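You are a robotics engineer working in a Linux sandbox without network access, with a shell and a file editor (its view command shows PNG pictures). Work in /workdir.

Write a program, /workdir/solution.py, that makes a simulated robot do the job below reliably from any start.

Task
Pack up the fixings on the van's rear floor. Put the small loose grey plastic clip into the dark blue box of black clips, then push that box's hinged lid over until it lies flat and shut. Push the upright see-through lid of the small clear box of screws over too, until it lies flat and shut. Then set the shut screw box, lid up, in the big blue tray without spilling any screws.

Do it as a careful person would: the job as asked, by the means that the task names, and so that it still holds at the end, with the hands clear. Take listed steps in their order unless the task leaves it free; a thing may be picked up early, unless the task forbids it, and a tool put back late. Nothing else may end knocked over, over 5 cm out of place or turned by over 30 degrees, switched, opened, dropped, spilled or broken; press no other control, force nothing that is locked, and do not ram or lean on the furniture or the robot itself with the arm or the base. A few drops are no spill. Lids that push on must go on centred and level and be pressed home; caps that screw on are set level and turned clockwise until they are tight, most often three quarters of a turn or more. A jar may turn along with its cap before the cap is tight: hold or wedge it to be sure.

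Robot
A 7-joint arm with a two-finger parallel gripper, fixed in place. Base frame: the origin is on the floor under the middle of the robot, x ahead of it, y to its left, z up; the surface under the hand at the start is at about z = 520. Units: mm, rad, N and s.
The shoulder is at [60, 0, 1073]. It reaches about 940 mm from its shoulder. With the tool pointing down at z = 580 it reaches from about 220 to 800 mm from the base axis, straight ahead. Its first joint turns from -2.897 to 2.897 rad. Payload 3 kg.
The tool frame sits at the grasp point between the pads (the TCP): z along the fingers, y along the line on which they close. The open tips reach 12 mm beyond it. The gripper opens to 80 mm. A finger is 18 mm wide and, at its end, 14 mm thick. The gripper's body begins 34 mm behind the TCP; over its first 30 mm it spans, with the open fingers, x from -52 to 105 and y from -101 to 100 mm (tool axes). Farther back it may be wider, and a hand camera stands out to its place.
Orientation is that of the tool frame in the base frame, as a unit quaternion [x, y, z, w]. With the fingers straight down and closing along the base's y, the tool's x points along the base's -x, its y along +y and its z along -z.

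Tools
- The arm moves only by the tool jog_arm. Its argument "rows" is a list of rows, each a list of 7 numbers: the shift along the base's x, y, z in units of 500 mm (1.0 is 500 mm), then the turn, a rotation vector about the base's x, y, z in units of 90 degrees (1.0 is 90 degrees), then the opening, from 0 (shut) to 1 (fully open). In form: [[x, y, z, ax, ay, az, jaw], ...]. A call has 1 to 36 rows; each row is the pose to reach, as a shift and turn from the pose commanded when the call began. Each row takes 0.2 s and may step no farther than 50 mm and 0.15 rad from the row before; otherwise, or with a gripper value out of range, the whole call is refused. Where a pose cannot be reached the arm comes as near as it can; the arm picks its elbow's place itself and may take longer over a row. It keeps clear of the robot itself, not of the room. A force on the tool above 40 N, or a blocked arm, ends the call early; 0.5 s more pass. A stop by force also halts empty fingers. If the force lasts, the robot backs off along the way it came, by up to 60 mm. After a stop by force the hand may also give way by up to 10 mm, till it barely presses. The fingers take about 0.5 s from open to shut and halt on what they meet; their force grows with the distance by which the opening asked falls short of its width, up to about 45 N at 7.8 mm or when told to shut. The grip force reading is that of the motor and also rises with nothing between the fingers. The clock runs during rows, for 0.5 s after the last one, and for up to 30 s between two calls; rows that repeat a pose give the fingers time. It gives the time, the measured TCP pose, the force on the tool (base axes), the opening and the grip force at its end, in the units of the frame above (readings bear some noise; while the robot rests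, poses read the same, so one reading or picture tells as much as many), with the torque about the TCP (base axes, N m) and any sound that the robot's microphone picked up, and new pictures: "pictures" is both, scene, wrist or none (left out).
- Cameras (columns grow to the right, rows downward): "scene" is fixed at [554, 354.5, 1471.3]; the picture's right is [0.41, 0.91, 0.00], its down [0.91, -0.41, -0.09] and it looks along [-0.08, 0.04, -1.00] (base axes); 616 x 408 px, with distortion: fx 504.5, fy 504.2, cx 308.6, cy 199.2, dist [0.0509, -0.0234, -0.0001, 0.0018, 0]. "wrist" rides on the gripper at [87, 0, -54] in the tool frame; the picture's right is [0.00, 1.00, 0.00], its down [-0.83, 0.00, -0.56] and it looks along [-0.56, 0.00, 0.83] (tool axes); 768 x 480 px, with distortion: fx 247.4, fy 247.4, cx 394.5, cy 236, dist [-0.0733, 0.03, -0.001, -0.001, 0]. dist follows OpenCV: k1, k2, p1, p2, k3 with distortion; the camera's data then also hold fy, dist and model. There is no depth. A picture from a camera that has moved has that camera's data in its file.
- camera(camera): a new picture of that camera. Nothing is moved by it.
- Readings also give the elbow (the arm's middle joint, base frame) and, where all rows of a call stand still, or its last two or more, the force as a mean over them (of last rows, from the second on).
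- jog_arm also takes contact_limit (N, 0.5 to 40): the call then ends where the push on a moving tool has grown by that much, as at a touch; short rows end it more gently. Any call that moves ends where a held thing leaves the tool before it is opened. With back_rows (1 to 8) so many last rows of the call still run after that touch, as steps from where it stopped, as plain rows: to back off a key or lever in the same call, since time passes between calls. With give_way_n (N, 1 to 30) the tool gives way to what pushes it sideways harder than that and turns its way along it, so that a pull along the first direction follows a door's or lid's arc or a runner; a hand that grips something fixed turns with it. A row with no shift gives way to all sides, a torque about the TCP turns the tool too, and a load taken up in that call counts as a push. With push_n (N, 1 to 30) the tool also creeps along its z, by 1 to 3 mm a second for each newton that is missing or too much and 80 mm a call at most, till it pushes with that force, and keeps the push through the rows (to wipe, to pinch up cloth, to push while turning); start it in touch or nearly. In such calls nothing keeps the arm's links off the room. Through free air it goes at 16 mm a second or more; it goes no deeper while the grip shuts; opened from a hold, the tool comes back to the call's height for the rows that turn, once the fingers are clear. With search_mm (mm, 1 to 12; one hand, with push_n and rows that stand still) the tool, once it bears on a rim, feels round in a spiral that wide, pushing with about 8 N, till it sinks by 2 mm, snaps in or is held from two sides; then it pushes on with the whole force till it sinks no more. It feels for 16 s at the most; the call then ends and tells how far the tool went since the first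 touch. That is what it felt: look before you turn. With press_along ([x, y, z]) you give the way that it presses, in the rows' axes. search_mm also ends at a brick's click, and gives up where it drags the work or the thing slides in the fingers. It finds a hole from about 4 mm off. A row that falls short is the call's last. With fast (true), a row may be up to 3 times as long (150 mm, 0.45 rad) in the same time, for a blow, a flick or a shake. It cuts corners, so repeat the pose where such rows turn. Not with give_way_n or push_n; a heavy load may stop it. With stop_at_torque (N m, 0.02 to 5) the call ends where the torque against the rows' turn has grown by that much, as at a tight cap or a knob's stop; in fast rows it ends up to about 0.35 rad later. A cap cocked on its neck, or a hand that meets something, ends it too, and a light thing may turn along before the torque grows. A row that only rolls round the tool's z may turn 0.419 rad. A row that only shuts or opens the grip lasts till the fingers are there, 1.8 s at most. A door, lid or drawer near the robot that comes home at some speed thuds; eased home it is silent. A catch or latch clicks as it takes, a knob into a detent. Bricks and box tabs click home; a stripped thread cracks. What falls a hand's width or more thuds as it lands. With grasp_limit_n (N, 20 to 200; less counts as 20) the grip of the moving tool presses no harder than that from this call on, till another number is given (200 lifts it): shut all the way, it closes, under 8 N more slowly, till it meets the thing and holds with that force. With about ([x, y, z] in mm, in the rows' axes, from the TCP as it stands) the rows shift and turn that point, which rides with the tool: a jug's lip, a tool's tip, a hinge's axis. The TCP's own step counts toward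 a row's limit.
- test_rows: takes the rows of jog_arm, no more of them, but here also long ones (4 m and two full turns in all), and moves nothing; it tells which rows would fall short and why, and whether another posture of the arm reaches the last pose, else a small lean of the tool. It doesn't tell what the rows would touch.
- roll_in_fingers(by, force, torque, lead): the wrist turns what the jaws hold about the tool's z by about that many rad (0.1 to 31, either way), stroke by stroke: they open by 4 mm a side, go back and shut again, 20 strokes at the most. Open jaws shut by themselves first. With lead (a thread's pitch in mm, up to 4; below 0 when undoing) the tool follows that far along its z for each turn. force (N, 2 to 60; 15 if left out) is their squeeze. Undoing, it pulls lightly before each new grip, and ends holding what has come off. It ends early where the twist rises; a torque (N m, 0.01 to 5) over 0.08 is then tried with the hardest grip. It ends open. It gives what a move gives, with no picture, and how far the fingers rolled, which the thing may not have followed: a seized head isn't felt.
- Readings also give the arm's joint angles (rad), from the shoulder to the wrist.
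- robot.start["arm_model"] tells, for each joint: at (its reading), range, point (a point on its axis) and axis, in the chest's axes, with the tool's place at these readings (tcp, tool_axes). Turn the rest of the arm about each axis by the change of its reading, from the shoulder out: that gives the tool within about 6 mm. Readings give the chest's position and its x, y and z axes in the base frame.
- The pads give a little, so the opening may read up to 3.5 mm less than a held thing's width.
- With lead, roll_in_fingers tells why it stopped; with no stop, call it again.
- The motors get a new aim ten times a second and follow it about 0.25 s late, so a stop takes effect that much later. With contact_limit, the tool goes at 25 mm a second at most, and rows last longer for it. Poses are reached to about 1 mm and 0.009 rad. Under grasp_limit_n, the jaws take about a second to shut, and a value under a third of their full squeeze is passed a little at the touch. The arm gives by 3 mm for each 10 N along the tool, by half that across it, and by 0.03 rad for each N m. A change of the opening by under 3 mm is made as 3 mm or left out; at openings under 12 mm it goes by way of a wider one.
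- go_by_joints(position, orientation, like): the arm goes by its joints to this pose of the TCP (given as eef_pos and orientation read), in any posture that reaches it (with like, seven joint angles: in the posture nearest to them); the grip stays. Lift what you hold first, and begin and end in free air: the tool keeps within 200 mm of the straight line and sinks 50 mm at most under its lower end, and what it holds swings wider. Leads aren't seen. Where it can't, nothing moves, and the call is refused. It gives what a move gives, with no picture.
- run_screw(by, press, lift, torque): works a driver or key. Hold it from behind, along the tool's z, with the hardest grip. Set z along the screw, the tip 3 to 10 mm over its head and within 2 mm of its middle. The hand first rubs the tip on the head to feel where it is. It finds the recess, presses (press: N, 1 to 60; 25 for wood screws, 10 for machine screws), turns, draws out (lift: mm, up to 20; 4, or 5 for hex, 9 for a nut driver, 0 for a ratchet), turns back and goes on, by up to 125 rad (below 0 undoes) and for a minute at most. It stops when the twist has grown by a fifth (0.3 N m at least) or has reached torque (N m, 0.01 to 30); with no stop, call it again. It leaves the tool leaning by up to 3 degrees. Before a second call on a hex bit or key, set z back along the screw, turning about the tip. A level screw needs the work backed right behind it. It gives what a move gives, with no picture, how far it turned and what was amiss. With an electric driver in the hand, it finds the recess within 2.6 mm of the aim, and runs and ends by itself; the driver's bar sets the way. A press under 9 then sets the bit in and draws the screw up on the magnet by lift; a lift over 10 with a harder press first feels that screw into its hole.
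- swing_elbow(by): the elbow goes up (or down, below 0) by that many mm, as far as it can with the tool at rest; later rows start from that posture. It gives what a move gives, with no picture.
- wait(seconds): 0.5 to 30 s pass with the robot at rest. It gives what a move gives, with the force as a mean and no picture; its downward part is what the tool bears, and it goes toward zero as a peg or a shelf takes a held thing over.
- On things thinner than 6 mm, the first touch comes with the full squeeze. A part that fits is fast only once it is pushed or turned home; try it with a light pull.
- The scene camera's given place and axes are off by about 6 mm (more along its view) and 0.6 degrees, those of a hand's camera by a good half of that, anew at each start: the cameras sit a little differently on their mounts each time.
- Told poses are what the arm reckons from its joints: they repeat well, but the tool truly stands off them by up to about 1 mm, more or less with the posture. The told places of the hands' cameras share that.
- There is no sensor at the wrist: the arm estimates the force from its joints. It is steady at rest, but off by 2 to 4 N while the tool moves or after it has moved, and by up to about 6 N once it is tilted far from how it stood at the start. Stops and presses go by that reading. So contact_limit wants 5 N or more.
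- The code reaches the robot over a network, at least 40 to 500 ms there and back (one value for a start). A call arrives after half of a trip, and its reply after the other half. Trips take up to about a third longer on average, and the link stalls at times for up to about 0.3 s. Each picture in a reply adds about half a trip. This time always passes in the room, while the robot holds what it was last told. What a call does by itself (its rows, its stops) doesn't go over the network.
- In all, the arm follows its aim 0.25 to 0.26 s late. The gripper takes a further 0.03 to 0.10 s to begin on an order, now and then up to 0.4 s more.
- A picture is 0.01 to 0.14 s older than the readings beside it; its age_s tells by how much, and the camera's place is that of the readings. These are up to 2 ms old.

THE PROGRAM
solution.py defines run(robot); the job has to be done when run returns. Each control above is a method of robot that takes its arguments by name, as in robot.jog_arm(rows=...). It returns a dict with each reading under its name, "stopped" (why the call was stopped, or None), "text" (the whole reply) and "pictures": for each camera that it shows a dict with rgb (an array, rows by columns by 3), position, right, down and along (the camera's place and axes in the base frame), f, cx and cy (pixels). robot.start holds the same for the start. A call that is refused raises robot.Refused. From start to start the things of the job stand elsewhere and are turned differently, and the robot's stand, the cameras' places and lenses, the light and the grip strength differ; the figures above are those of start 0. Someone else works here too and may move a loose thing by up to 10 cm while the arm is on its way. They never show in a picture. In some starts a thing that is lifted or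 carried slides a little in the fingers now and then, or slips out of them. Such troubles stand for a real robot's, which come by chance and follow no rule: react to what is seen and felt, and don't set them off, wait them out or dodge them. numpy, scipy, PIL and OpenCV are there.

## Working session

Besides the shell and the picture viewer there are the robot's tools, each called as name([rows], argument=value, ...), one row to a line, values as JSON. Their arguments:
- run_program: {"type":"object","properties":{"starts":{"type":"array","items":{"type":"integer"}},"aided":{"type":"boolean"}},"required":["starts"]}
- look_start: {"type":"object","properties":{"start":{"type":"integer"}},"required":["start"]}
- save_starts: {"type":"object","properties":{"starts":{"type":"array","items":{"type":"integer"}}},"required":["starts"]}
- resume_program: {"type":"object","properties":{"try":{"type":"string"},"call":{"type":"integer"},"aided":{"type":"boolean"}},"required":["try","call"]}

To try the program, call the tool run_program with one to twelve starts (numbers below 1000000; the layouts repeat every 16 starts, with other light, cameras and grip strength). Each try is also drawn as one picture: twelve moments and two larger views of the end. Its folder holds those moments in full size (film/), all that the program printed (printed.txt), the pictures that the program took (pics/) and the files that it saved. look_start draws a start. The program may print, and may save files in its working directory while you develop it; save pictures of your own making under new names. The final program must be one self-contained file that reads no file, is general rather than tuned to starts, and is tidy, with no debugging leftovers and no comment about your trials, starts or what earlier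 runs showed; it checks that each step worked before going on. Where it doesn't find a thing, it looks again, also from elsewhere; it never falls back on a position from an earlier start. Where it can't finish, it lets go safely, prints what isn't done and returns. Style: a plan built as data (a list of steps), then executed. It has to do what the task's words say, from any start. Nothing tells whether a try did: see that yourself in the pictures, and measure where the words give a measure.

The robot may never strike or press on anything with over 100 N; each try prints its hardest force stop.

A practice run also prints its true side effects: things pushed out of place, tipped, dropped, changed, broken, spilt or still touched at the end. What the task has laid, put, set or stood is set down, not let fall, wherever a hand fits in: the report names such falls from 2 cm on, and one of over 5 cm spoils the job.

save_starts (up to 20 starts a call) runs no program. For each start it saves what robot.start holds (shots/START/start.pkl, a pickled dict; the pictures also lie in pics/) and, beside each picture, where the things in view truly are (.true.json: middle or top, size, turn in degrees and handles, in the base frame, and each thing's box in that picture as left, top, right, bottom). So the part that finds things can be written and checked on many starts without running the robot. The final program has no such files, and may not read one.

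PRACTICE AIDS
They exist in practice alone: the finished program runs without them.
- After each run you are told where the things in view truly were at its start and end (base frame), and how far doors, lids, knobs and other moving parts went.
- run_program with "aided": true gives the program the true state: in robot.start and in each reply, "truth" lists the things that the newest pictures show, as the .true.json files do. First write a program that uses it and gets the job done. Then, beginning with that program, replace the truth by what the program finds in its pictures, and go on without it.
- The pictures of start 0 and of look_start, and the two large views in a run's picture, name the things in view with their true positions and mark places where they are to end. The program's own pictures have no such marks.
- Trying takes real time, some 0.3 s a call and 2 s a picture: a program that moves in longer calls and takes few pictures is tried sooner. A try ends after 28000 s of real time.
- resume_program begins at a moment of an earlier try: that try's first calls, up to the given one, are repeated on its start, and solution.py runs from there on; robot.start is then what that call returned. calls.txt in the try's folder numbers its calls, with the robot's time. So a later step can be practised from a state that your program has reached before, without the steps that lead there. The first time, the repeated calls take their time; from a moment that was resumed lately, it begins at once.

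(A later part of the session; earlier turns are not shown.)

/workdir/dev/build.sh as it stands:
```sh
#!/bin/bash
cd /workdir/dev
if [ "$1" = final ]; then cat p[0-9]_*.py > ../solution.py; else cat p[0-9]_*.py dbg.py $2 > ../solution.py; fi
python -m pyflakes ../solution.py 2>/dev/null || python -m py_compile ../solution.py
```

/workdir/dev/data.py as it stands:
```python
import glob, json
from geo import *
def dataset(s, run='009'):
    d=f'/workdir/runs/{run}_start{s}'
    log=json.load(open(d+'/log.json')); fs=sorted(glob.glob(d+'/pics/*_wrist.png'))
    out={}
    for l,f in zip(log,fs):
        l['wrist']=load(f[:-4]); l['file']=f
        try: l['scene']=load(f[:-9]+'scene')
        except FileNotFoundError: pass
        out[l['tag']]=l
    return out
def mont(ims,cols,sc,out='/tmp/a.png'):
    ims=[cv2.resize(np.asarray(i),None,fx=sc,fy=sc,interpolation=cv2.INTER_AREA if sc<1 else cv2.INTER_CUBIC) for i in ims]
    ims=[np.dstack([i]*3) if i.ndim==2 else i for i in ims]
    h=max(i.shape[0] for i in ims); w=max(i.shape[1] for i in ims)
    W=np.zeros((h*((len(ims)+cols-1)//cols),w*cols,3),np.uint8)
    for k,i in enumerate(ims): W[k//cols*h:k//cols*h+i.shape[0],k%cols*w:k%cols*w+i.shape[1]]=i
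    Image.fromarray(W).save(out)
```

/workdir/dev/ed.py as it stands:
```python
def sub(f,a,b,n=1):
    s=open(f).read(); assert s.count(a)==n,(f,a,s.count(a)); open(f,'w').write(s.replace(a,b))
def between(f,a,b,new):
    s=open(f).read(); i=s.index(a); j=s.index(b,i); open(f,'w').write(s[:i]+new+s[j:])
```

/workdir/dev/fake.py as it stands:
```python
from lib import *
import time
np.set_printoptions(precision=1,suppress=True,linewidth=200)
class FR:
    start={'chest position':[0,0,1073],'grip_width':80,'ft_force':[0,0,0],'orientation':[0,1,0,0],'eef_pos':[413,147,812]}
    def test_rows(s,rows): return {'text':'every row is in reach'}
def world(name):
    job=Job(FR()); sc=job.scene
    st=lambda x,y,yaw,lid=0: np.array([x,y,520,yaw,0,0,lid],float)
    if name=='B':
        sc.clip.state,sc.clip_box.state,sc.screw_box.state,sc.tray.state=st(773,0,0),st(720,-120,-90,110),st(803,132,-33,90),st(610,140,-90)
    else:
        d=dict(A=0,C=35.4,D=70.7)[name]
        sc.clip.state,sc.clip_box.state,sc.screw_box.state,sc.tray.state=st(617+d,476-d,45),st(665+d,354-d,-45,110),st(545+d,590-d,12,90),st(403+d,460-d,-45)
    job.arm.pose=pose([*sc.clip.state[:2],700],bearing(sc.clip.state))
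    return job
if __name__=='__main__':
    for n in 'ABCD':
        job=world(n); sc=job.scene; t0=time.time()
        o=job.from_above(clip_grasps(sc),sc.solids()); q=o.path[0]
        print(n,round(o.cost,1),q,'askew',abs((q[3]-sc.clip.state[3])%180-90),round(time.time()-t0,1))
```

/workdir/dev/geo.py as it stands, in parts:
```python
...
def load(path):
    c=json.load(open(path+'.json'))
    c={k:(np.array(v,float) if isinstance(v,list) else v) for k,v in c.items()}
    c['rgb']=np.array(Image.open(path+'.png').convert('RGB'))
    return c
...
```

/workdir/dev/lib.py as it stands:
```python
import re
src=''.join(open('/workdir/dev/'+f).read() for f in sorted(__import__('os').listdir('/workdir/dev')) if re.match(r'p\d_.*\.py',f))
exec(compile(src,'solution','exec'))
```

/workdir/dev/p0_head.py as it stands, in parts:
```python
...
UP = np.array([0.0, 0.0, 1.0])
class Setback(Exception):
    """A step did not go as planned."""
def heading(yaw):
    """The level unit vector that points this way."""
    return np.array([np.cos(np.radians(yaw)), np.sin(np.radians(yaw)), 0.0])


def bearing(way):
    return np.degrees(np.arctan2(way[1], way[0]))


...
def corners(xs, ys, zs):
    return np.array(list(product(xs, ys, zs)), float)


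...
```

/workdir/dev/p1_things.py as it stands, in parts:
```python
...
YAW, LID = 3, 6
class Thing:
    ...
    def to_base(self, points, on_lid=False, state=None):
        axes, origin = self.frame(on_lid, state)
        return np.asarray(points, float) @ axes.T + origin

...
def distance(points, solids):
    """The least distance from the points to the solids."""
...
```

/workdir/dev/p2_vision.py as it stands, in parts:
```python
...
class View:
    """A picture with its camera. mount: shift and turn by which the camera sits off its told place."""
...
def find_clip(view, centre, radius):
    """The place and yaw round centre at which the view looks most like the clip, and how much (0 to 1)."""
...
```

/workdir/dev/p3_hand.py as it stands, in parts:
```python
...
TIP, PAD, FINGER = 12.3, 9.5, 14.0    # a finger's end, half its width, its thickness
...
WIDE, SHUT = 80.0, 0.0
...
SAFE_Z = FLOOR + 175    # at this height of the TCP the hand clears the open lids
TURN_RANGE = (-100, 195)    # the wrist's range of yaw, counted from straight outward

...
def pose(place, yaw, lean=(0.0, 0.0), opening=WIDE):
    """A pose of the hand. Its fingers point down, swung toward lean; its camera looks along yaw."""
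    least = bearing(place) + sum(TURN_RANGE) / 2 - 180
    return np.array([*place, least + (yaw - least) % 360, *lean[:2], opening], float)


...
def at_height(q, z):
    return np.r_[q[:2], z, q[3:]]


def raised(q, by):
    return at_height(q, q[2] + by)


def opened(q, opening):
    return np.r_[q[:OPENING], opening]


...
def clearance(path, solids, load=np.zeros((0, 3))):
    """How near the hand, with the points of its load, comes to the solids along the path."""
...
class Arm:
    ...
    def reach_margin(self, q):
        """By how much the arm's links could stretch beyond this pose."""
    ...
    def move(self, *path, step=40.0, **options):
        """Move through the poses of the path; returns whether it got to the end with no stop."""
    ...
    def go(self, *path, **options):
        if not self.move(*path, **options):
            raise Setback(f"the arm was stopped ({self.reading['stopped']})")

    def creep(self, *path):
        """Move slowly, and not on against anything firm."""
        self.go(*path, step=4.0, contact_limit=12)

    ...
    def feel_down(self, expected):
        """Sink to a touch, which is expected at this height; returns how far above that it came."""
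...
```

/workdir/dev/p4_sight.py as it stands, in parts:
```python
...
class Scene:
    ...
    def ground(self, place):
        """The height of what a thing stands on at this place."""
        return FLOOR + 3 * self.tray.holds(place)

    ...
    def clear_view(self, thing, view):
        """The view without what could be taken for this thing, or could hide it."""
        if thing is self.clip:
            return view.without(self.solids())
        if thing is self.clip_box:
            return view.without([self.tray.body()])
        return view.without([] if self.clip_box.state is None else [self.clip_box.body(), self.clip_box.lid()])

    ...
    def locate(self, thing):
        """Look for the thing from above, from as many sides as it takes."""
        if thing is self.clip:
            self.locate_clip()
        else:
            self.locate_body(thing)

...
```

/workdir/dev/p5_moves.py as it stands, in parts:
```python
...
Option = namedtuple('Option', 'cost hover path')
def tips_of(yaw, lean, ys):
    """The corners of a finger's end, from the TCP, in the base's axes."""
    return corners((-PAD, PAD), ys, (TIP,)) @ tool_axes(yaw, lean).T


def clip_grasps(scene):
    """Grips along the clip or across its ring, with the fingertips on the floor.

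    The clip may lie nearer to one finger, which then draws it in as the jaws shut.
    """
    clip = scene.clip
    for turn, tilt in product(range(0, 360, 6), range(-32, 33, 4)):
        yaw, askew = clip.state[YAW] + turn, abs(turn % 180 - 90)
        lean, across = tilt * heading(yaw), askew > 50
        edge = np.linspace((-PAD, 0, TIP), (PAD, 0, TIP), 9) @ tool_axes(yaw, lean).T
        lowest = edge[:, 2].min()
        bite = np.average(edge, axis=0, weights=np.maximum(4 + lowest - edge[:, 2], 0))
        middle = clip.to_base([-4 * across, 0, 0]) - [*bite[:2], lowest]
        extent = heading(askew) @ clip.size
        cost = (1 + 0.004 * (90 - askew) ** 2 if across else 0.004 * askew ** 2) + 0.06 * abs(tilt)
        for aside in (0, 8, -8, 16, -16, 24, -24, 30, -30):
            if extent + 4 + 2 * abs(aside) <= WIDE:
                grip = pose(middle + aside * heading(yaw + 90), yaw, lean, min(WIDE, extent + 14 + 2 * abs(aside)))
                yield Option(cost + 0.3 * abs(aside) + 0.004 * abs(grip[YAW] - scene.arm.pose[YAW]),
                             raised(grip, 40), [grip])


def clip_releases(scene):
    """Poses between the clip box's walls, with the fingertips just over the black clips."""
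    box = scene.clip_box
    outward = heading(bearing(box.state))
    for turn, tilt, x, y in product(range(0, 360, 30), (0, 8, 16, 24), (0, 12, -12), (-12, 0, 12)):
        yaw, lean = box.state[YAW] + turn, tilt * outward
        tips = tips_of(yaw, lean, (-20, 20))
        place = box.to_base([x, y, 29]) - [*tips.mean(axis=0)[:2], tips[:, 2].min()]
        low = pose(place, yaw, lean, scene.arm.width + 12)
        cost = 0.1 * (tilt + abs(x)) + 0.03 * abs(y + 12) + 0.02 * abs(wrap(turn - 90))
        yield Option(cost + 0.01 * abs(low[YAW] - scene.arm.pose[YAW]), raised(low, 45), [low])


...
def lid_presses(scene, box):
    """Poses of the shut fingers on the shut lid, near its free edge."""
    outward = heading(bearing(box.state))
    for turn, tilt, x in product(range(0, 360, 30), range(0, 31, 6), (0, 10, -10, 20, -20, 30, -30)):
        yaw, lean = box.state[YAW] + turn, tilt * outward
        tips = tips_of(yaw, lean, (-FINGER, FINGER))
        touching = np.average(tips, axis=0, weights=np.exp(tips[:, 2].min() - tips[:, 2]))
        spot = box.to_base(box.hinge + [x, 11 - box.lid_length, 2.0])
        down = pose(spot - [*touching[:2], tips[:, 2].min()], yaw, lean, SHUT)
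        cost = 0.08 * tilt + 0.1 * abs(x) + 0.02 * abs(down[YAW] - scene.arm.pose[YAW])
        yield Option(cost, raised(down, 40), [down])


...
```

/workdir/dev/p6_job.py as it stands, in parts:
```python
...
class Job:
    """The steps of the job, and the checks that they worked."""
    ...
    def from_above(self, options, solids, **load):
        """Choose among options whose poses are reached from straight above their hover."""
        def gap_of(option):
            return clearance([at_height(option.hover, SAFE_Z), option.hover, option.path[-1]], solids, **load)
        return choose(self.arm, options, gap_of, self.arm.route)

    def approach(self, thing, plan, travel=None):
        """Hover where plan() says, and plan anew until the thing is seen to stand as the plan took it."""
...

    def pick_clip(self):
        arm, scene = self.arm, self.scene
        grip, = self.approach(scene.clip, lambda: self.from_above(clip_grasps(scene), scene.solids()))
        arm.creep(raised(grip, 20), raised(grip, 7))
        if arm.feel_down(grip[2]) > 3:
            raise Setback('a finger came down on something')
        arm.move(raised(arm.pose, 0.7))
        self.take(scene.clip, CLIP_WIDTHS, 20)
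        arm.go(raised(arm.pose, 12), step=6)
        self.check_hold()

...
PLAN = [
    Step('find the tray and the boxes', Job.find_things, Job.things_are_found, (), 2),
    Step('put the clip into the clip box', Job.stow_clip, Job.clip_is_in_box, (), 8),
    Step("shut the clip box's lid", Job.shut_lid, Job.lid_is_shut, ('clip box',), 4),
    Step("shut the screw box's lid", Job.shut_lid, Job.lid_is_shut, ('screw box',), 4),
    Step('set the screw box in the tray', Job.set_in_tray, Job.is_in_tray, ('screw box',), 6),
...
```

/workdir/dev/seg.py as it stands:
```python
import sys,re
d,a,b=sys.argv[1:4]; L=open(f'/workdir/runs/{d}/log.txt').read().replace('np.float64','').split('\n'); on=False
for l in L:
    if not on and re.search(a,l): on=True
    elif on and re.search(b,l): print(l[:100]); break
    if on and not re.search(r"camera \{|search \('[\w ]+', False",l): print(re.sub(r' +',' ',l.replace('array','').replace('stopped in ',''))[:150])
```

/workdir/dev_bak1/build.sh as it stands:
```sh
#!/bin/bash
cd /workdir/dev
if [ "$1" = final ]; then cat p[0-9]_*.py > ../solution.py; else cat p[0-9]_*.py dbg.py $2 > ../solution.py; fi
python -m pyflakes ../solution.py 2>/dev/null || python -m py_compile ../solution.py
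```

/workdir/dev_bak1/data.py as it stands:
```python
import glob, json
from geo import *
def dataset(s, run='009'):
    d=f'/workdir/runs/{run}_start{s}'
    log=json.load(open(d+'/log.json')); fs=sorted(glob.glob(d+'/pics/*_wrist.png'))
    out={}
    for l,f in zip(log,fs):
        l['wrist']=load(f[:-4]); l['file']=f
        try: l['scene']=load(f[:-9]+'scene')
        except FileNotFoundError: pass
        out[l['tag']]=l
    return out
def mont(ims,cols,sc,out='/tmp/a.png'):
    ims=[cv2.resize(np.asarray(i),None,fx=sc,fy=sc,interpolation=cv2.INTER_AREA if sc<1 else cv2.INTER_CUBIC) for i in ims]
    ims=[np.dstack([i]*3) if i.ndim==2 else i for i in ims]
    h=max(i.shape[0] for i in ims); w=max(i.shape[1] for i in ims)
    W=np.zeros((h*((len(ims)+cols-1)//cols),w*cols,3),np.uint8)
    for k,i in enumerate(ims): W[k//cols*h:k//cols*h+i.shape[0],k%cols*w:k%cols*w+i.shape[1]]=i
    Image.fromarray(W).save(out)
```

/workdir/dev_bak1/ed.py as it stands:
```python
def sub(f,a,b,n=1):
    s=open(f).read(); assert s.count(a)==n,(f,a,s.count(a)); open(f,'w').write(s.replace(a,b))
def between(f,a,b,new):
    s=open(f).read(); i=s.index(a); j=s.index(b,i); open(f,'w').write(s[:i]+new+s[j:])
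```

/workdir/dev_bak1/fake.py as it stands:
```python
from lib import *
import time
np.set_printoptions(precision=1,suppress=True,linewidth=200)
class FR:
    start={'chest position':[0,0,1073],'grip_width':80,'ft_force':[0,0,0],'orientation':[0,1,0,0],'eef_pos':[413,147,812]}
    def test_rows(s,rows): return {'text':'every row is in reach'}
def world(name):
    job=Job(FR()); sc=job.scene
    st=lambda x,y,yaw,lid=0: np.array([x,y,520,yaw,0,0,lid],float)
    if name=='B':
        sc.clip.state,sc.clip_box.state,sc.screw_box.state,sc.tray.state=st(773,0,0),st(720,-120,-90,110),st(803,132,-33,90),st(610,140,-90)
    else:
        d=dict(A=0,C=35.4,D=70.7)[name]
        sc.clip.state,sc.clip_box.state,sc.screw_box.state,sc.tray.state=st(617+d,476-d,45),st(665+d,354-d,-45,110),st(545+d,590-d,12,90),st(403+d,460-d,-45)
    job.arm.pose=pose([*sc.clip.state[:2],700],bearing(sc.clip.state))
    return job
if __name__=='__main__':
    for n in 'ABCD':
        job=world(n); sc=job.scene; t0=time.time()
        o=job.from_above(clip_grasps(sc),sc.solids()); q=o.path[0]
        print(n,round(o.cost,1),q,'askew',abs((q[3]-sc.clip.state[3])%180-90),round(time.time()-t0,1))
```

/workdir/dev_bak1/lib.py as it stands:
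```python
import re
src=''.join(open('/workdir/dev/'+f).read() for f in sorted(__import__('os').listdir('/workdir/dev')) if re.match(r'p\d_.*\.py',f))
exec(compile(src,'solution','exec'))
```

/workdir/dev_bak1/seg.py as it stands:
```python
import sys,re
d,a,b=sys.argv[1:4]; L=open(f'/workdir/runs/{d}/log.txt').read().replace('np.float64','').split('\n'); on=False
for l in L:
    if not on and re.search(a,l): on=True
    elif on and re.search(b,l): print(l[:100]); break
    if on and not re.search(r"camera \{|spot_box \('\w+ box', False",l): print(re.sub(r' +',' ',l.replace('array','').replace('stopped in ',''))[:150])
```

View /tmp/a.png

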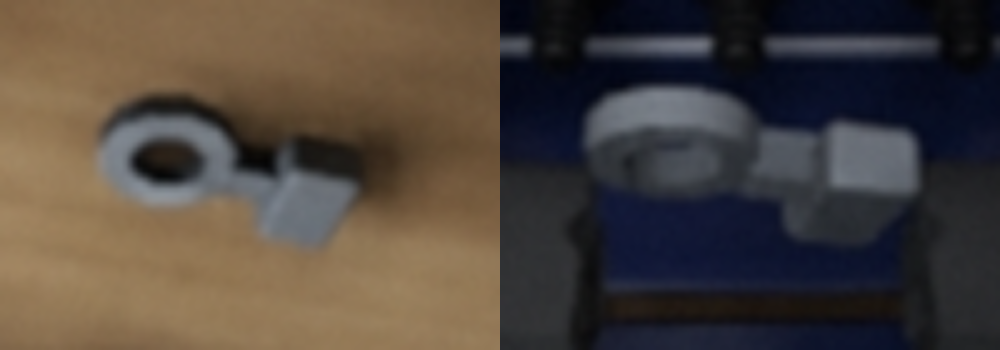

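```bash
cd /workdir/dev; python - <<'E'
from ed import *
f='p5_moves.py'
sub(f,'''def clip_grasps(scene):''','''def lowest_of(tips):
    """The point with which these corners bear on a level thing."""
    middle = np.average(tips, axis=0, weights=np.exp(tips[:, 2].min() - tips[:, 2]))
    return np.r_[middle[:2], tips[:, 2].min()]


def clip_grasps(scene):''')
sub(f,'''        tips = tips_of(yaw, lean, (-FINGER, FINGER))
        touching = np.average(tips, axis=0, weights=np.exp(tips[:, 2].min() - tips[:, 2]))
        spot = box.to_base(box.hinge + [x, 11 - box.lid_length, 2.0])
        down = pose(spot - [*touching[:2], tips[:, 2].min()], yaw, lean, SHUT)
''','''        spot = box.to_base(box.hinge + [x, 11 - box.lid_length, 2.0])
        down = pose(spot - lowest_of(tips_of(yaw, lean, (-FINGER, FINGER))), yaw, lean, SHUT)
''')
sub(f,'''def clip_releases(scene):''','''def clip_shifts(scene):
    """The best few shifts along the floor that bring the clip nearer to the robot and away from other things."""
    place, solids = scene.clip.to_base(3 * UP), scene.solids()

    def lack(shift):
        room = distance(place + shift + np.outer(range(0, 130, 10), UP), solids)
        beyond = np.hypot(*(place + shift - scene.arm.shoulder)[:2]) - UPRIGHT_REACH
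        return max(0, 40 - room) + max(0, beyond) + 0.1 * np.linalg.norm(shift)

    least = min(8, distance(place[None], solids) - 1)
    free = [[shift for shift in np.outer((25, 45, 65), heading(way))
             if distance(np.linspace(place, place + shift, 12), solids) > least] for way in range(0, 360, 20)]
    return [(lack(shift), shift) for shift in sorted((min(row, key=lack) for row in free if row), key=lack)[:4]]


def clip_drags(scene):
    """Ways for a fingertip to bear on the clip's ring or block and draw it to where it can be gripped."""
    shifts = clip_shifts(scene)
    fingers = [(SHUT, (-FINGER, FINGER), roll) for roll in (0, 15, -15, 30, -30)]
    fingers += [(WIDE, side * (WIDE / 2 + np.array([3, FINGER])), 0) for side in (1, -1)]
    for yaw, tilt, (opening, ys, roll), x in product(range(0, 360, 15), range(-42, 43, 6), fingers, (-6, 9)):
        lean = tilt * heading(yaw) + roll * heading(yaw + 90)
        down = pose(scene.clip.to_base([x, 0, 6]) - lowest_of(tips_of(yaw, lean, ys)), yaw, lean, opening)
        if np.hypot(tilt, roll) < 43 and scene.arm.reach_margin(down) > 1.5:
            for lack, shift in shifts:
                cost = 0.3 * lack + 0.08 * (abs(tilt) + abs(roll)) + 0.004 * abs(down[YAW] - scene.arm.pose[YAW])
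                yield Option(cost, raised(down, 40), [down, down + np.r_[shift, np.zeros(4)]])


def clip_releases(scene):''')
sub('p3_hand.py','''TURN_RANGE =''','''UPRIGHT_REACH = 720.0    # how far from the shoulder the upright hand gets to the floor
TURN_RANGE =''')
f='p6_job.py'
sub(f,'''            return clearance([at_height(option.hover, SAFE_Z), option.hover, option.path[-1]], solids, **load)''','''            return clearance([at_height(option.hover, SAFE_Z), option.hover, *option.path], solids, **load)''')
E
cat > t_map.py <<'E'
from fake import *
import sys
from multiprocessing import Pool
def one(a):
    n,dx,dy=a
    job=world(n); sc=job.scene; cb=sc.clip_box
    p=sc.clip.state[:3]+dx*heading(cb.state[3])+dy*heading(cb.state[3]+90)
    rng=np.random.default_rng(abs(dx*1000+dy)); sc.clip.state[:3]=p; sc.clip.state[3]+=rng.uniform(0,360)
    pts=sc.clip.to_base(corners((-12,0,12),(-6,6),(3,)))
    if distance(pts,sc.solids())<0.5: return '#',0
    sc.clip.state[2]=sc.ground(p); t=time.time()
    o=job.from_above(clip_grasps(sc),sc.solids())
    if o: return '.' if o.cost<5 else 'o' if o.cost<9 else 'O',time.time()-t
    o=job.from_above(clip_drags(sc),sc.solids())
    return 'X' if o is None else 'd',time.time()-t
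if __name__=='__main__':
    xs=range(-100,101,14); ys=range(100,-61,-15)
    with Pool(2) as P:
        R={n:np.array(P.map(one,[(n,x,y) for y in ys for x in xs])).reshape(len(ys),-1,2) for n in 'ABD'}
    for i,y in enumerate(ys): print(f'{y:5d}','   '.join(' '.join(R[n][i,:,0]) for n in R))
    print(max(R[n][...,1].astype(float).max() for n in R))
E
time python t_map.py
```

```text
  100 X X X X X X X X X X X X X X X   X X X X X X X X X X X X X X X   X X X X X X X X X X X X X X X
   85 # X X X X X X X X X X X X X X   # X X X X X X X X X X X X X X   # X X X X X X X X X X X X X X
   70 # # X X d X X X X X X X X X X   # # X d d d d d X X X X X X X   # # X X X X X X X X X X X X X
   55 # # # d d X d d X X X X X X X   # # # d O O O O d X X X X X X   # # # X d X X X X X X X X X X
   40 # # # d d d O O d d X X X X X   # # # O o . . . o d d X X X X   # # # X d d d d X X X X X X X
   25 # # O O o . o . O O d d X X X   # # . . . . o o o . d d X X X   # # d d d o O d d d d X X X X
   10 # d . . . . o . o o O d X X X   # . . . . . . . . . O O X X X   # d o . . . o . d d d d X X X
   -5 O . . . . . . o o . o o # # #   O . . . . . . . . . . o # # #   O . . . . . . o o o d d # # #
  -20 o . . . . . o o . . . X # # #   o . . . . . o o . . . X # # #   o . . . . . o o . . o X # # #
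  -35 o o o . . o o o o . . d # # #   . o o . . o o o o . . d # # #   o o o . . o o o o . . d # # #
  -50 o # # # # . # # # . o o # # #   o # # # # . # # # . o o # # #   o # # # # . # # # . o o # # #
7.8314368724823
real	4m12.764s
user	8m1.790s
sys	0m0.111s
```

```bash
cd /workdir/dev; python - <<'E'
from ed import *
f='p5_moves.py'
sub(f,'''    for yaw, tilt, (opening, ys, roll), x in product(range(0, 360, 15), range(-42, 43, 6), fingers, (-6, 9)):
        lean = tilt * heading(yaw) + roll * heading(yaw + 90)
        down = pose(scene.clip.to_base([x, 0, 6]) - lowest_of(tips_of(yaw, lean, ys)), yaw, lean, opening)
        if np.hypot(tilt, roll) < 43 and scene.arm.reach_margin(down) > 1.5:
            for lack, shift in shifts:
                cost = 0.3 * lack + 0.08 * (abs(tilt) + abs(roll)) + 0.004 * abs(down[YAW] - scene.arm.pose[YAW])
                yield Option(cost, raised(down, 40), [down, down + np.r_[shift, np.zeros(4)]])
''','''    outward = heading(bearing(scene.clip.state[:3] - scene.arm.shoulder))
    for yaw, tilt, (opening, ys, roll) in product(range(0, 360, 15), range(-42, 43, 6), fingers):
        lean = tilt * heading(yaw) + roll * heading(yaw + 90)
        touching = lowest_of(tips_of(yaw, lean, ys))
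        for x, short in product((-6, 9), (0, 4)) if np.hypot(tilt, roll) < 43 else ():
            down = pose(scene.clip.to_base([x, 0, 6]) - short * outward - touching, yaw, lean, opening)
            cost = short + 0.08 * (abs(tilt) + abs(roll)) + 0.004 * abs(down[YAW] - scene.arm.pose[YAW])
            for lack, shift in shifts if scene.arm.reach_margin(down) > 1.5 else ():
                yield Option(cost + 0.3 * lack, raised(down, 40), [down, down + np.r_[shift, np.zeros(4)]])
''')
f='p6_job.py'
sub(f,'''    def pick_clip(self):
        arm, scene = self.arm, self.scene
        grip, = self.approach(scene.clip, lambda: self.from_above(clip_grasps(scene), scene.solids()))
''','''    def clip_grasp(self):
        return self.from_above(clip_grasps(self.scene), self.scene.solids())

    def drag_clip(self):
        arm, scene = self.arm, self.scene
        down, end = self.approach(scene.clip, lambda: self.from_above(clip_drags(scene), scene.solids()))
        arm.creep(raised(down, 20), raised(down, 11))
        arm.feel_down(down[2])
        arm.creep(raised(arm.pose, -1.5), at_height(end, arm.pose[2] - 2))
        arm.go(raised(arm.pose, 30), step=15)

    def pick_clip(self):
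        arm, scene = self.arm, self.scene
        for _ in range(3):
            if self.clip_grasp():
                break
            self.drag_clip()
            scene.locate(scene.clip)
        grip, = self.approach(scene.clip, self.clip_grasp)
''')
E
cat > x_clip.py <<'E'

PLAN[2:] = []
E
./build.sh dbg x_clip.py; tail -3 ../runs/016_start17/calls.txt
```

```text
64 95.8 s jog_arm
65 95.9 s camera
66 99.5 s jog_arm
```

resume_program(try="016_start17", call=66, aided=true)

```text
start 17: the program ran to its end; ended at 170 s after 45 calls; force stops 0; side effects: none; picture: runs/017_start17/film.png
truly, at the start (base frame, mm): curtain clip middle [773.0, 0.0, 523.0], turned -90.0 degrees; clip box middle [720.0, -120.0, 543.0], turned -90.0 degrees; clip box lid middle [784.0, -120.0, 612.0], turned to 110.0 degrees (shut 0.0, open 110.0); screw box lid middle [822.0, 161.0, 585.0], turned to 90.0 degrees (shut 0.0, open 150.0); screw box middle [803.0, 132.0, 535.0], turned -33.0 degrees; bonded parts tray top [610.0, 140.0, 523.0], turned -90.0 degrees
truly, at the end (base frame, mm): curtain clip middle [834.0, -22.0, 523.0], turned -88.0 degrees; clip box middle [720.0, -120.0, 543.0], turned -90.0 degrees; clip box lid middle [784.0, -120.0, 612.0], turned to 110.0 degrees (shut 0.0, open 110.0); screw box lid middle [822.0, 161.0, 585.0], turned to 90.0 degrees (shut 0.0, open 150.0); screw box middle [803.0, 132.0, 535.0], turned -33.0 degrees; bonded parts tray top [610.0, 140.0, 523.0], turned -90.0 degrees; trim clip middle [745.0, -91.0, 534.0], turned -90.0 degrees; trim clip middle [745.0, -123.0, 534.0], turned -90.0 degrees; trim clip middle [720.0, -94.0, 534.0], turned -90.0 degrees; trim clip middle [744.0, -147.0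, 534.0], turned -90.0 degrees; trim clip middle [720.0, -117.0, 534.0], turned -90.0 degrees; screw middle [823.0, 96.0, 545.0], turned -35.0 degrees; trim clip middle [721.0, -146.0, 534.0], turned -90.0 degrees; trim clip middle [694.0, -92.0, 534.0], turned -90.0 degrees; screw middle [828.0, 99.0, 539.0], turned -122.0 degrees; screw middle [830.0, 106.0, 545.0], turned 148.0 degrees
truly, parts that move: clip box lid turns from 0 (shut) to 110 (open) degrees: 110 at the start, 110 to 110 on the way, 110 at the end; screw box lid turns from 0 (shut) to 150 (open) degrees: 90 at the start, 90 to 90 on the way, 90 at the end
Setback at "put the clip into the clip box": the hand cannot get at the clip
Setback at "put the clip into the clip box": the hand cannot get at the clip
Setback at "put the clip into the clip box": the hand cannot get at the clip
Setback at "put the clip into the clip box": the hand cannot get at the clip
Setback at "put the clip into the clip box": the hand cannot get at the clip
Setback at "put the clip into the clip box": the hand cannot get at the clip
Setback at "put the clip into the clip box": the hand cannot get at the clip
Setback at "put the clip into the clip box": the hand cannot get at the clip
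Not done: put the clip into the clip box
```

```bash
cd /workdir/dev; python seg.py 017_start17 'Done: find' 'Setback' | cut -c1-170;  python - <<'E'
from fake import *
job=world('B'); sc=job.scene; sc.clip.state[:4]=835,-22,520,2
job.arm.pose=pose([800,0,700],0)
print(clip_shifts(sc))
os=list(clip_drags(sc)); print(len(os))
R=[]
for o in os[::4]:
    R.append((round(clearance([at_height(o.hover,SAFE_Z),o.hover,o.path[0]],sc.solids()),1),round(job.arm.reach_margin(o.path[0]),1),round(job.arm.reach_margin(o.hover),1),o.path[0]))
for r in sorted(R,key=lambda r:-r[0])[:8]: print(r)
E
```

```text
## Done: find the tray and the boxes
 11 t120 jog9 [798.1 12.9 700. ] F [-2.8 -0.1 -0.7] w 79.8 
 search ('clip box', True, ([ 721.3, -119.9, 520. , 270.1, 0. , 0. , 109.8])) (0.0s)
 search ('screw box', True, ([804.7, 131.9, 520. , 327. , 0. , 0. , 90.1])) (0.0s)
 search ('tray', True, ([611.8, 140.7, 520. , 89.9, 0. , 0. , 0. ])) (0.0s)
 spot_clip (True, ([835.7, -22.6, 520. , 3. , 0. , 0. , 0. ])) (0.6s)
 choose clip_grasps None (0.5s)
 choose clip_drags None (1.3s)
## Setback at "put the clip into the clip box": the hand cannot get at the clip
[(np.float64(6.5), array([-61.1,  22.2,   0. ])), (np.float64(6.5), array([-65.,   0.,   0.])), (np.float64(11.976843043290614), array([-49.8,  41.8,   0. ])), (np.float64(20.731028342191394), array([-61.1, -22.2,   0. ]))]
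1356
(np.float64(8.9), np.float64(3.0), np.float64(22.2), array([794.9,  16.4, 539.2,  45. ,   4.2,   4.2,  80. ]))
(np.float64(7.6), np.float64(3.6), np.float64(22.2), array([783. ,   2.2, 538.3,  60. ,   0. ,   0. ,  80. ]))
(np.float64(7.2), np.float64(7.9), np.float64(27.2), array([785.9,   7.2, 539.2,  60. ,   3. ,   5.2,  80. ]))
(np.float64(5.1), np.float64(4.5), np.float64(23.6), array([789.9,   7.1, 539.2,  60. ,   3. ,   5.2,  80. ]))
(np.float64(1.7), np.float64(2.7), np.float64(21.6), array([780.5, -27.4, 540.6, -90. ,  -0. , -18. ,  80. ]))
(np.float64(1.6), np.float64(14.5), np.float64(35.3), array([779.1, -38.2, 541.1, -75. ,   6.2, -23.2,  80. ]))
(np.float64(0.8), np.float64(5.4), np.float64(23.9), array([776.6, -15.2, 539.2,  75. ,  -1.6,  -5.8,  80. ]))
(np.float64(0.6), np.float64(8.3), np.float64(27.2), array([776.5, -28.5, 540. , -90. ,  -0. , -12. ,  80. ]))
```

```bash
cd /workdir/dev; python - <<'E'
from ed import *
f='p5_moves.py'
between(f,'    least = min(8, distance','def clip_drags','''    least, best = min(8, distance(place[None], solids) - 1), []
    for length in (20, 35, 50):
        shifts = [length * heading(way) for way in range(0, 360, 20)]
        free = [shift for shift in shifts if distance(np.linspace(place, place + shift, 12), solids) > least]
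        best += [(lack(shift), shift) for shift in sorted(free, key=lack)[:3]]
    return best


''')
E
./build.sh dbg x_clip.py
```

```text
(no output)
```

resume_program(try="016_start17", call=66, aided=true)

```text
start 17: the program ran to its end; ended at 171 s after 42 calls; force stops 0; side effects: none; picture: runs/018_start17/film.png
truly, at the start (base frame, mm): curtain clip middle [773.0, 0.0, 523.0], turned -90.0 degrees; clip box middle [720.0, -120.0, 543.0], turned -90.0 degrees; clip box lid middle [784.0, -120.0, 612.0], turned to 110.0 degrees (shut 0.0, open 110.0); screw box lid middle [822.0, 161.0, 585.0], turned to 90.0 degrees (shut 0.0, open 150.0); screw box middle [803.0, 132.0, 535.0], turned -33.0 degrees; bonded parts tray top [610.0, 140.0, 523.0], turned -90.0 degrees
truly, at the end (base frame, mm): curtain clip middle [714.0, -123.0, 537.0], turned 153.0 degrees; clip box middle [720.0, -120.0, 543.0], turned -90.0 degrees; clip box lid middle [784.0, -120.0, 612.0], turned to 110.0 degrees (shut 0.0, open 110.0); screw box lid middle [822.0, 161.0, 585.0], turned to 90.0 degrees (shut 0.0, open 150.0); screw box middle [803.0, 132.0, 535.0], turned -33.0 degrees; bonded parts tray top [610.0, 140.0, 523.0], turned -90.0 degrees; trim clip middle [745.0, -123.0, 534.0], turned -90.0 degrees; trim clip middle [744.0, -147.0, 534.0], turned -90.0 degrees; trim clip middle [745.0, -91.0, 534.0], turned -90.0 degrees; trim clip middle [721.0, -116.0, 534.0], turned -91.0 degrees; trim clip middle [721.0, -146.0, 534.0], turned -90.0 degrees; trim clip middle [720.0, -94.0, 534.0], turned -90.0 degrees; trim clip middle [693.0, -120.0, 534.0], turned -90.0 degrees; trim clip middle [695.0, -148.0, 534.0], turned -90.0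 degrees; trim clip middle [694.0, -92.0, 534.0], turned -90.0 degrees; screw middle [823.0, 96.0, 545.0], turned -35.0 degrees
truly, parts that move: clip box lid turns from 0 (shut) to 110 (open) degrees: 110 at the start, 110 to 110 on the way, 110 at the end; screw box lid turns from 0 (shut) to 150 (open) degrees: 90 at the start, 90 to 90 on the way, 90 at the end
```

```bash
cd /workdir/dev; python seg.py 018_start17 'Done: find' 'grasp_l' | grep -v "search" | cut -c1-150 | head -60
```

```text
## Done: find the tray and the boxes
 11 t120 jog9 [798.9 12.5 699.9] F [-2.4 0.3 -0.8] w 79.8 
 spot_clip (True, ([836. , -21.8, 520. , 3. , 0. , 0. , 0. ])) (0.6s)
 choose clip_grasps None (0.6s)
 choose clip_drags ((16.4), ([795.9, 16.4, 539.2, 45. , 4.2, 4.2, 80. ]), (6.6), (2.3)) (2.1s)
 14 t126 jog9 [795.9 16.6 579.4] F [-0.7 0.1 -1. ] w 79.8 
 spot_clip (True, ([835. , -22.8, 520. , 6. , 0. , 0. , 0. ])) (0.5s)
 spot ('clip', True, ([835. , -22.8, 520. , 6. , 0. , 0. , 0. ])) (0.6s)
 16 t129 jog9 {'contact': 12} [794.9 16.1 550.8] F [0. 0.2 1.9] w 79.8 
 17 t133 jog18 {'contact': 5} [795.8 16. 536.2] F [-0.5 0.2 0.4] w 79.8 row 18: TOUCH 
 18 t135 jog7 {'contact': 12} [776.1 21.6 536.4] F [ 1.5 -1.2 3.5] w 79.8 
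 TRUTH curtain clip ([816.0, -17.0, 523.0], -89.0, 0)
 19 t136 jog2 [774.7 22.3 563.4] F [-0.7 -1.9 -0.5] w 79.8 
 21 t138 jog7 [836.1 3.4 700.7] F [-2.1 -0.8 -0.8] w 79.8 
 spot_clip (True, ([816. , -16.8, 520. , 3. , 0. , 0. , 0. ])) (0.6s)
 choose clip_grasps ((9.1), ([802.1, -24.7, 535.3, 117. , 12.7, -24.9, 75.4]), (6.5), (1.7)) (0.8s)
 choose clip_grasps ((9.1), ([802.1, -24.7, 535.3, 117. , 12.7, -24.9, 75.4]), (6.5), (1.7)) (0.8s)
 25 t145 jog15 [801.6 -24.5 575.2] F [-0.4 -1.5 -0.8] w 76.6 
 spot_clip (True, ([816. , -16.8, 520. , 3. , 0. , 0. , 0. ])) (0.5s)
 spot ('clip', True, ([816. , -16.8, 520. , 3. , 0. , 0. , 0. ])) (0.6s)
 27 t148 jog9 {'contact': 12} [802.7 -25.4 543.1] F [-1.3 -1.2 -1.1] w 76.6 
 28 t150 jog14 {'contact': 5} [802.6 -25.1 535.9] F [-0.6 -1.2 -0.4] w 76.8 row 10: TOUCH 
 29 t151 jog1 [802.9 -25. 535.9] F [ 0.1 -0.9 -1. ] w 76.6 
  30 t155 jog4 {'grasp_l': 20} [802.9 -25.2 536.2] F [ 0.4 -0.9 -1.2] w 25.3  
```

```bash
cd /workdir/dev; cat > t_fp.py <<'E'
from data import *
from fake import *
import lib, re
flat=lib.clip_covers
bar=lambda x,y:(np.abs(x)<13)&(np.abs(y)<3.5)
for run in sorted(glob.glob('/workdir/runs/01[0235]_start*')):
    s=int(run.split('start')[1])%16
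    job=world('B' if s==1 else 'D' if s==4 else 'C' if s%4==2 else 'A'); sc=job.scene
    out=[]
    fs=[f for f in sorted(glob.glob(run+'/pics/*_wrist.png')) if 740<load(f[:-4])['position'][2]<760]
    for f in fs[:4]:
        v=sc.clear_view(sc.clip,View(load(f[:-4]),opening=80)); r=[]
        for t in (flat,bar):
            lib.clip_covers=t; p,y,k=find_clip(v,np.r_[sc.clip.state[:2],523],280); r.append(f'{k:.2f}@{np.linalg.norm((p-sc.clip.state[:3])[:2]):.0f}')
        out.append('/'.join(r))
    print(run[-11:],*out)
E
python t_fp.py
```

```text
/010_start0 0.94@1/0.68@1 0.26@143/0.29@115 0.00@219/0.00@222 0.03@280/0.05@280
/012_start4 0.95@3/0.69@3 0.25@202/0.25@123 0.01@220/0.02@181 0.02@222/0.02@144
013_start17 0.97@1/0.65@1 0.17@231/0.19@178 0.22@173/0.19@174 0.03@279/0.04@280
013_start23 0.98@2/0.66@3 0.19@235/0.19@270 0.18@180/0.18@106 0.08@245/0.12@241
013_start26 0.97@3/0.66@4 0.15@179/0.19@237 0.23@177/0.34@149 0.27@280/0.29@279
013_start27 0.96@2/0.70@1 0.19@216/0.19@230 0.19@170/0.24@135 0.00@222/0.00@225
013_start28 0.95@4/0.70@4 0.28@169/0.39@168 0.26@161/0.37@119 0.13@201/0.26@134
013_start29 0.98@1/0.66@3 0.44@250/0.65@275 0.49@275/0.73@279 0.26@258/0.32@218
013_start30 0.97@3/0.65@1 0.19@231/0.26@241 0.24@170/0.29@181 0.02@241/0.02@245
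013_start31 0.97@4/0.68@5 0.27@178/0.34@68 0.14@135/0.24@83 0.25@93/0.37@94
015_start33 0.96@0/0.69@0 0.97@22/0.65@21 0.27@138/0.31@68 0.31@240/0.46@240
```

```bash
cd /workdir/dev; cat > x_drop.py <<'E'

_carry = Job.carry
_budget = dict(DROPS)
def _dropping(self, goal):
    arm, name = self.arm, self.hold.thing.name
    if _budget[name] <= 0: return _carry(self, goal)
    _budget[name] -= 1
    rng = np.random.default_rng(int(abs(arm.pose[:3].sum()) * 1000) + int(abs(self.scene.mount.sum()) * 1e4))
    go = arm.go
    def cut(*path, **k):
        del arm.go
        a, b = path[0], path[1]; f = rng.uniform(*RANGE[name])
        mid = a + (b - a) * f
        go(a, mid, **k)
        arm.gripping = False
        arm.move(*[opened(mid, min(WIDE, arm.width + 15))] * 3)
        raise Setback(f'practice drop at {f:.2f}')
    arm.go = cut
    _carry(self, goal)
Job.carry = _dropping
E
(echo "DROPS={'clip':5,'screw box':0}; RANGE={'clip':(0,.6)}; PLAN[2:]=[]; PLAN[1]=PLAN[1]._replace(tries=12)"; cat x_drop.py) > x_tmp.py; ./build.sh dbg x_tmp.py
```

```text
(no output)
```

run_program(starts=[0,1,2,4], aided=true)

```text
start 0: the program ran to its end; ended at 93 s after 66 calls; force stops 0; side effects: none; picture: runs/019_start0/film.png
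truly, at the start (base frame, mm): curtain clip middle [617.0, 476.0, 523.0], turned -45.0 degrees; clip box middle [665.0, 354.0, 543.0], turned -45.0 degrees; clip box lid middle [710.0, 399.0, 612.0], turned to 110.0 degrees (shut 0.0, open 110.0); screw box lid middle [538.0, 624.0, 585.0], turned to 90.0 degrees (shut 0.0, open 150.0); screw box middle [545.0, 590.0, 535.0], turned 12.0 degrees; bonded parts tray top [403.0, 460.0, 523.0], turned -45.0 degrees; insulating tape middle [679.0, 170.0, 529.0], turned -45.0 degrees; trim clip middle [627.0, 355.0, 534.0], turned -45.0 degrees; trim clip middle [646.0, 335.0, 534.0], turned -45.0 degrees; trim clip middle [667.0, 316.0, 534.0], turned -45.0 degrees; bonded parts tray middle [403.0, 460.0, 535.0], turned -45.0 degrees; trim clip middle [646.0, 372.0, 534.0], turned -45.0 degrees; trim clip middle [663.0, 356.0, 534.0], turned -45.0 degrees; trim clip middle [684.0, 336.0, 534.0], turned -45.0 degrees; trim clip middle [662.0, 391.0, 534.0], turned -45.0 degrees; trim clip middle [684.0, 369.0, 534.0], turned -45.0 degrees
truly, at the end (base frame, mm): curtain clip middle [562.0, 456.0, 527.0], turned -28.0 degrees; clip box middle [665.0, 354.0, 543.0], turned -45.0 degrees; clip box lid middle [710.0, 399.0, 612.0], turned to 110.0 degrees (shut 0.0, open 110.0); screw box lid middle [538.0, 624.0, 585.0], turned to 90.0 degrees (shut 0.0, open 150.0); screw box middle [545.0, 590.0, 535.0], turned 12.0 degrees; bonded parts tray top [403.0, 460.0, 523.0], turned -45.0 degrees; trim clip middle [684.0, 369.0, 534.0], turned -45.0 degrees; trim clip middle [701.0, 352.0, 534.0], turned -45.0 degrees; trim clip middle [662.0, 391.0, 534.0], turned -45.0 degrees; trim clip middle [663.0, 356.0, 534.0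], turned -45.0 degrees; trim clip middle [684.0, 336.0, 534.0], turned -45.0 degrees; trim clip middle [646.0, 372.0, 534.0], turned -45.0 degrees; trim clip middle [646.0, 335.0, 534.0], turned -45.0 degrees; trim clip middle [667.0, 316.0, 534.0], turned -45.0 degrees; trim clip middle [627.0, 355.0, 534.0], turned -45.0 degrees; screw middle [585.0, 579.0, 545.0], turned 10.0 degrees
truly, parts that move: clip box lid turns from 0 (shut) to 110 (open) degrees: 110 at the start, 110 to 110 on the way, 110 at the end; screw box lid turns from 0 (shut) to 150 (open) degrees: 90 at the start, 90 to 90 on the way, 90 at the end
Setback at "put the clip into the clip box": the clip is not between the fingers
Setback at "put the clip into the clip box": practice drop at 0.08
Setback at "put the clip into the clip box": practice drop at 0.20

start 1: the program ran to its end; ended at 49 s after 32 calls; force stops 0; side effects: none; picture: runs/019_start1/film.png
truly, at the start (base frame, mm): curtain clip middle [773.0, 0.0, 523.0], turned -90.0 degrees; clip box middle [720.0, -120.0, 543.0], turned -90.0 degrees; clip box lid middle [784.0, -120.0, 612.0], turned to 110.0 degrees (shut 0.0, open 110.0); screw box lid middle [822.0, 161.0, 585.0], turned to 90.0 degrees (shut 0.0, open 150.0); screw box middle [803.0, 132.0, 535.0], turned -33.0 degrees; bonded parts tray top [610.0, 140.0, 523.0], turned -90.0 degrees; bonded parts tray middle [610.0, 140.0, 535.0], turned -90.0 degrees; trim clip middle [694.0, -92.0, 534.0], turned -90.0 degrees; trim clip middle [693.0, -120.0, 534.0], turned -90.0 degrees; trim clip middle [695.0, -148.0, 534.0], turned -90.0 degrees; trim clip middle [720.0, -94.0, 534.0], turned -90.0 degrees; trim clip middle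 [720.0, -117.0, 534.0], turned -90.0 degrees; insulating tape middle [600.0, -260.0, 529.0], turned -90.0 degrees; trim clip middle [721.0, -146.0, 534.0], turned -90.0 degrees; trim clip middle [745.0, -91.0, 534.0], turned -90.0 degrees; trim clip middle [745.0, -123.0, 534.0], turned -90.0 degrees
truly, at the end (base frame, mm): curtain clip middle [711.0, -14.0, 527.0], turned 43.0 degrees; clip box middle [720.0, -120.0, 543.0], turned -90.0 degrees; clip box lid middle [784.0, -120.0, 612.0], turned to 110.0 degrees (shut 0.0, open 110.0); screw box lid middle [822.0, 161.0, 585.0], turned to 90.0 degrees (shut 0.0, open 150.0); screw box middle [803.0, 132.0, 535.0], turned -33.0 degrees; bonded parts tray top [610.0, 140.0, 523.0], turned -90.0 degrees; trim clip middle [745.0, -123.0, 534.0], turned -90.0 degrees; trim clip middle [744.0, -147.0, 534.0], turned -90.0 degrees; trim clip middle [745.0, -91.0, 534.0], turned -90.0 degrees; trim clip middle [720.0, -117.0, 534.0], turned -90.0 degrees; trim clip middle [721.0, -146.0, 534.0], turned -90.0 degrees; trim clip middle [720.0, -94.0, 534.0], turned -90.0 degrees; trim clip middle [693.0, -120.0, 534.0], turned -90.0 degrees; trim clip middle [695.0, -148.0, 534.0], turned -90.0 degrees; trim clip middle [694.0, -92.0, 534.0], turned -90.0 degrees; screw middle [823.0, 96.0, 545.0], turned -35.0 degrees
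truly, parts that move: clip box lid turns from 0 (shut) to 110 (open) degrees: 110 at the start, 110 to 110 on the way, 110 at the end; screw box lid turns from 0 (shut) to 150 (open) degrees: 90 at the start, 90 to 90 on the way, 90 at the end
Setback at "put the clip into the clip box": practice drop at 0.57

start 2: the program ran to its end; ended at 85 s after 51 calls; force stops 0; side effects: none; picture: runs/019_start2/film.png
truly, at the start (base frame, mm): curtain clip middle [653.0, 441.0, 523.0], turned -45.0 degrees; clip box middle [700.0, 318.0, 543.0], turned -45.0 degrees; clip box lid middle [745.0, 363.0, 612.0], turned to 110.0 degrees (shut 0.0, open 110.0); screw box lid middle [573.0, 589.0, 585.0], turned to 90.0 degrees (shut 0.0, open 150.0); screw box middle [580.0, 555.0, 535.0], turned 12.0 degrees; bonded parts tray top [438.0, 424.0, 523.0], turned -45.0 degrees
truly, at the end (base frame, mm): curtain clip middle [710.0, 339.0, 527.0], turned 141.0 degrees; clip box middle [700.0, 318.0, 543.0], turned -45.0 degrees; clip box lid middle [745.0, 363.0, 612.0], turned to 110.0 degrees (shut 0.0, open 110.0); screw box lid middle [573.0, 589.0, 585.0], turned to 90.0 degrees (shut 0.0, open 150.0); screw box middle [580.0, 555.0, 535.0], turned 12.0 degrees; bonded parts tray top [438.0, 424.0, 523.0], turned -45.0 degrees; trim clip middle [723.0, 330.0, 534.0], turned -47.0 degrees; trim clip middle [703.0, 361.0, 534.0], turned -27.0 degrees; trim clip middle [736.0, 317.0, 534.0], turned -45.0 degrees; trim clip middle [698.0, 321.0, 534.0], turned -45.0 degrees; trim clip middle [719.0, 301.0, 534.0], turned -45.0 degrees; trim clip middle [681.0, 337.0, 534.0], turned -45.0 degrees; trim clip middle [681.0, 300.0, 534.0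], turned -45.0 degrees; trim clip middle [702.0, 281.0, 534.0], turned -45.0 degrees; trim clip middle [662.0, 320.0, 534.0], turned -45.0 degrees; screw middle [620.0, 544.0, 545.0], turned 10.0 degrees
truly, parts that move: clip box lid turns from 0 (shut) to 110 (open) degrees: 110 at the start, 110 to 110 on the way, 110 at the end; screw box lid turns from 0 (shut) to 150 (open) degrees: 90 at the start, 90 to 90 on the way, 90 at the end
Setback at "put the clip into the clip box": practice drop at 0.34
Setback at "put the clip into the clip box": practice drop at 0.56

start 4: the program ran to its end; ended at 67 s after 36 calls; force stops 0; side effects: none; picture: runs/019_start4/film.png
truly, at the start (base frame, mm): curtain clip middle [688.0, 405.0, 523.0], turned -45.0 degrees; clip box middle [735.0, 283.0, 543.0], turned -45.0 degrees; clip box lid middle [780.0, 328.0, 612.0], turned to 110.0 degrees (shut 0.0, open 110.0); screw box lid middle [609.0, 554.0, 585.0], turned to 90.0 degrees (shut 0.0, open 150.0); screw box middle [616.0, 520.0, 535.0], turned 12.0 degrees; bonded parts tray top [474.0, 389.0, 523.0], turned -45.0 degrees; bonded parts tray middle [474.0, 389.0, 535.0], turned -45.0 degrees
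truly, at the end (base frame, mm): curtain clip middle [718.0, 354.0, 522.0], turned 165.0 degrees; clip box middle [735.0, 283.0, 543.0], turned -45.0 degrees; clip box lid middle [780.0, 328.0, 612.0], turned to 110.0 degrees (shut 0.0, open 110.0); screw box lid middle [609.0, 554.0, 585.0], turned to 90.0 degrees (shut 0.0, open 150.0); screw box middle [616.0, 520.0, 535.0], turned 12.0 degrees; bonded parts tray top [474.0, 389.0, 523.0], turned -45.0 degrees; trim clip middle [755.0, 298.0, 534.0], turned -45.0 degrees; trim clip middle [732.0, 320.0, 534.0], turned -45.0 degrees; trim clip middle [772.0, 281.0, 534.0], turned -45.0 degrees; trim clip middle [733.0, 285.0, 534.0], turned -45.0 degrees; trim clip middle [716.0, 301.0, 534.0], turned -45.0 degrees; trim clip middle [755.0, 265.0, 534.0], turned -45.0 degrees; trim clip middle [717.0, 264.0, 534.0], turned -45.0 degrees; trim clip middle [697.0, 284.0, 534.0], turned -45.0 degrees; trim clip middle [738.0, 246.0, 534.0], turned -45.0 degrees; screw middle [656.0, 508.0, 545.0], turned 10.0 degrees
truly, parts that move: clip box lid turns from 0 (shut) to 110 (open) degrees: 110 at the start, 110 to 110 on the way, 110 at the end; screw box lid turns from 0 (shut) to 150 (open) degrees: 90 at the start, 90 to 90 on the way, 90 at the end
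Setback at "put the clip into the clip box": practice drop at 0.16
Setback at "put the clip into the clip box": the hand cannot get at the clip
```

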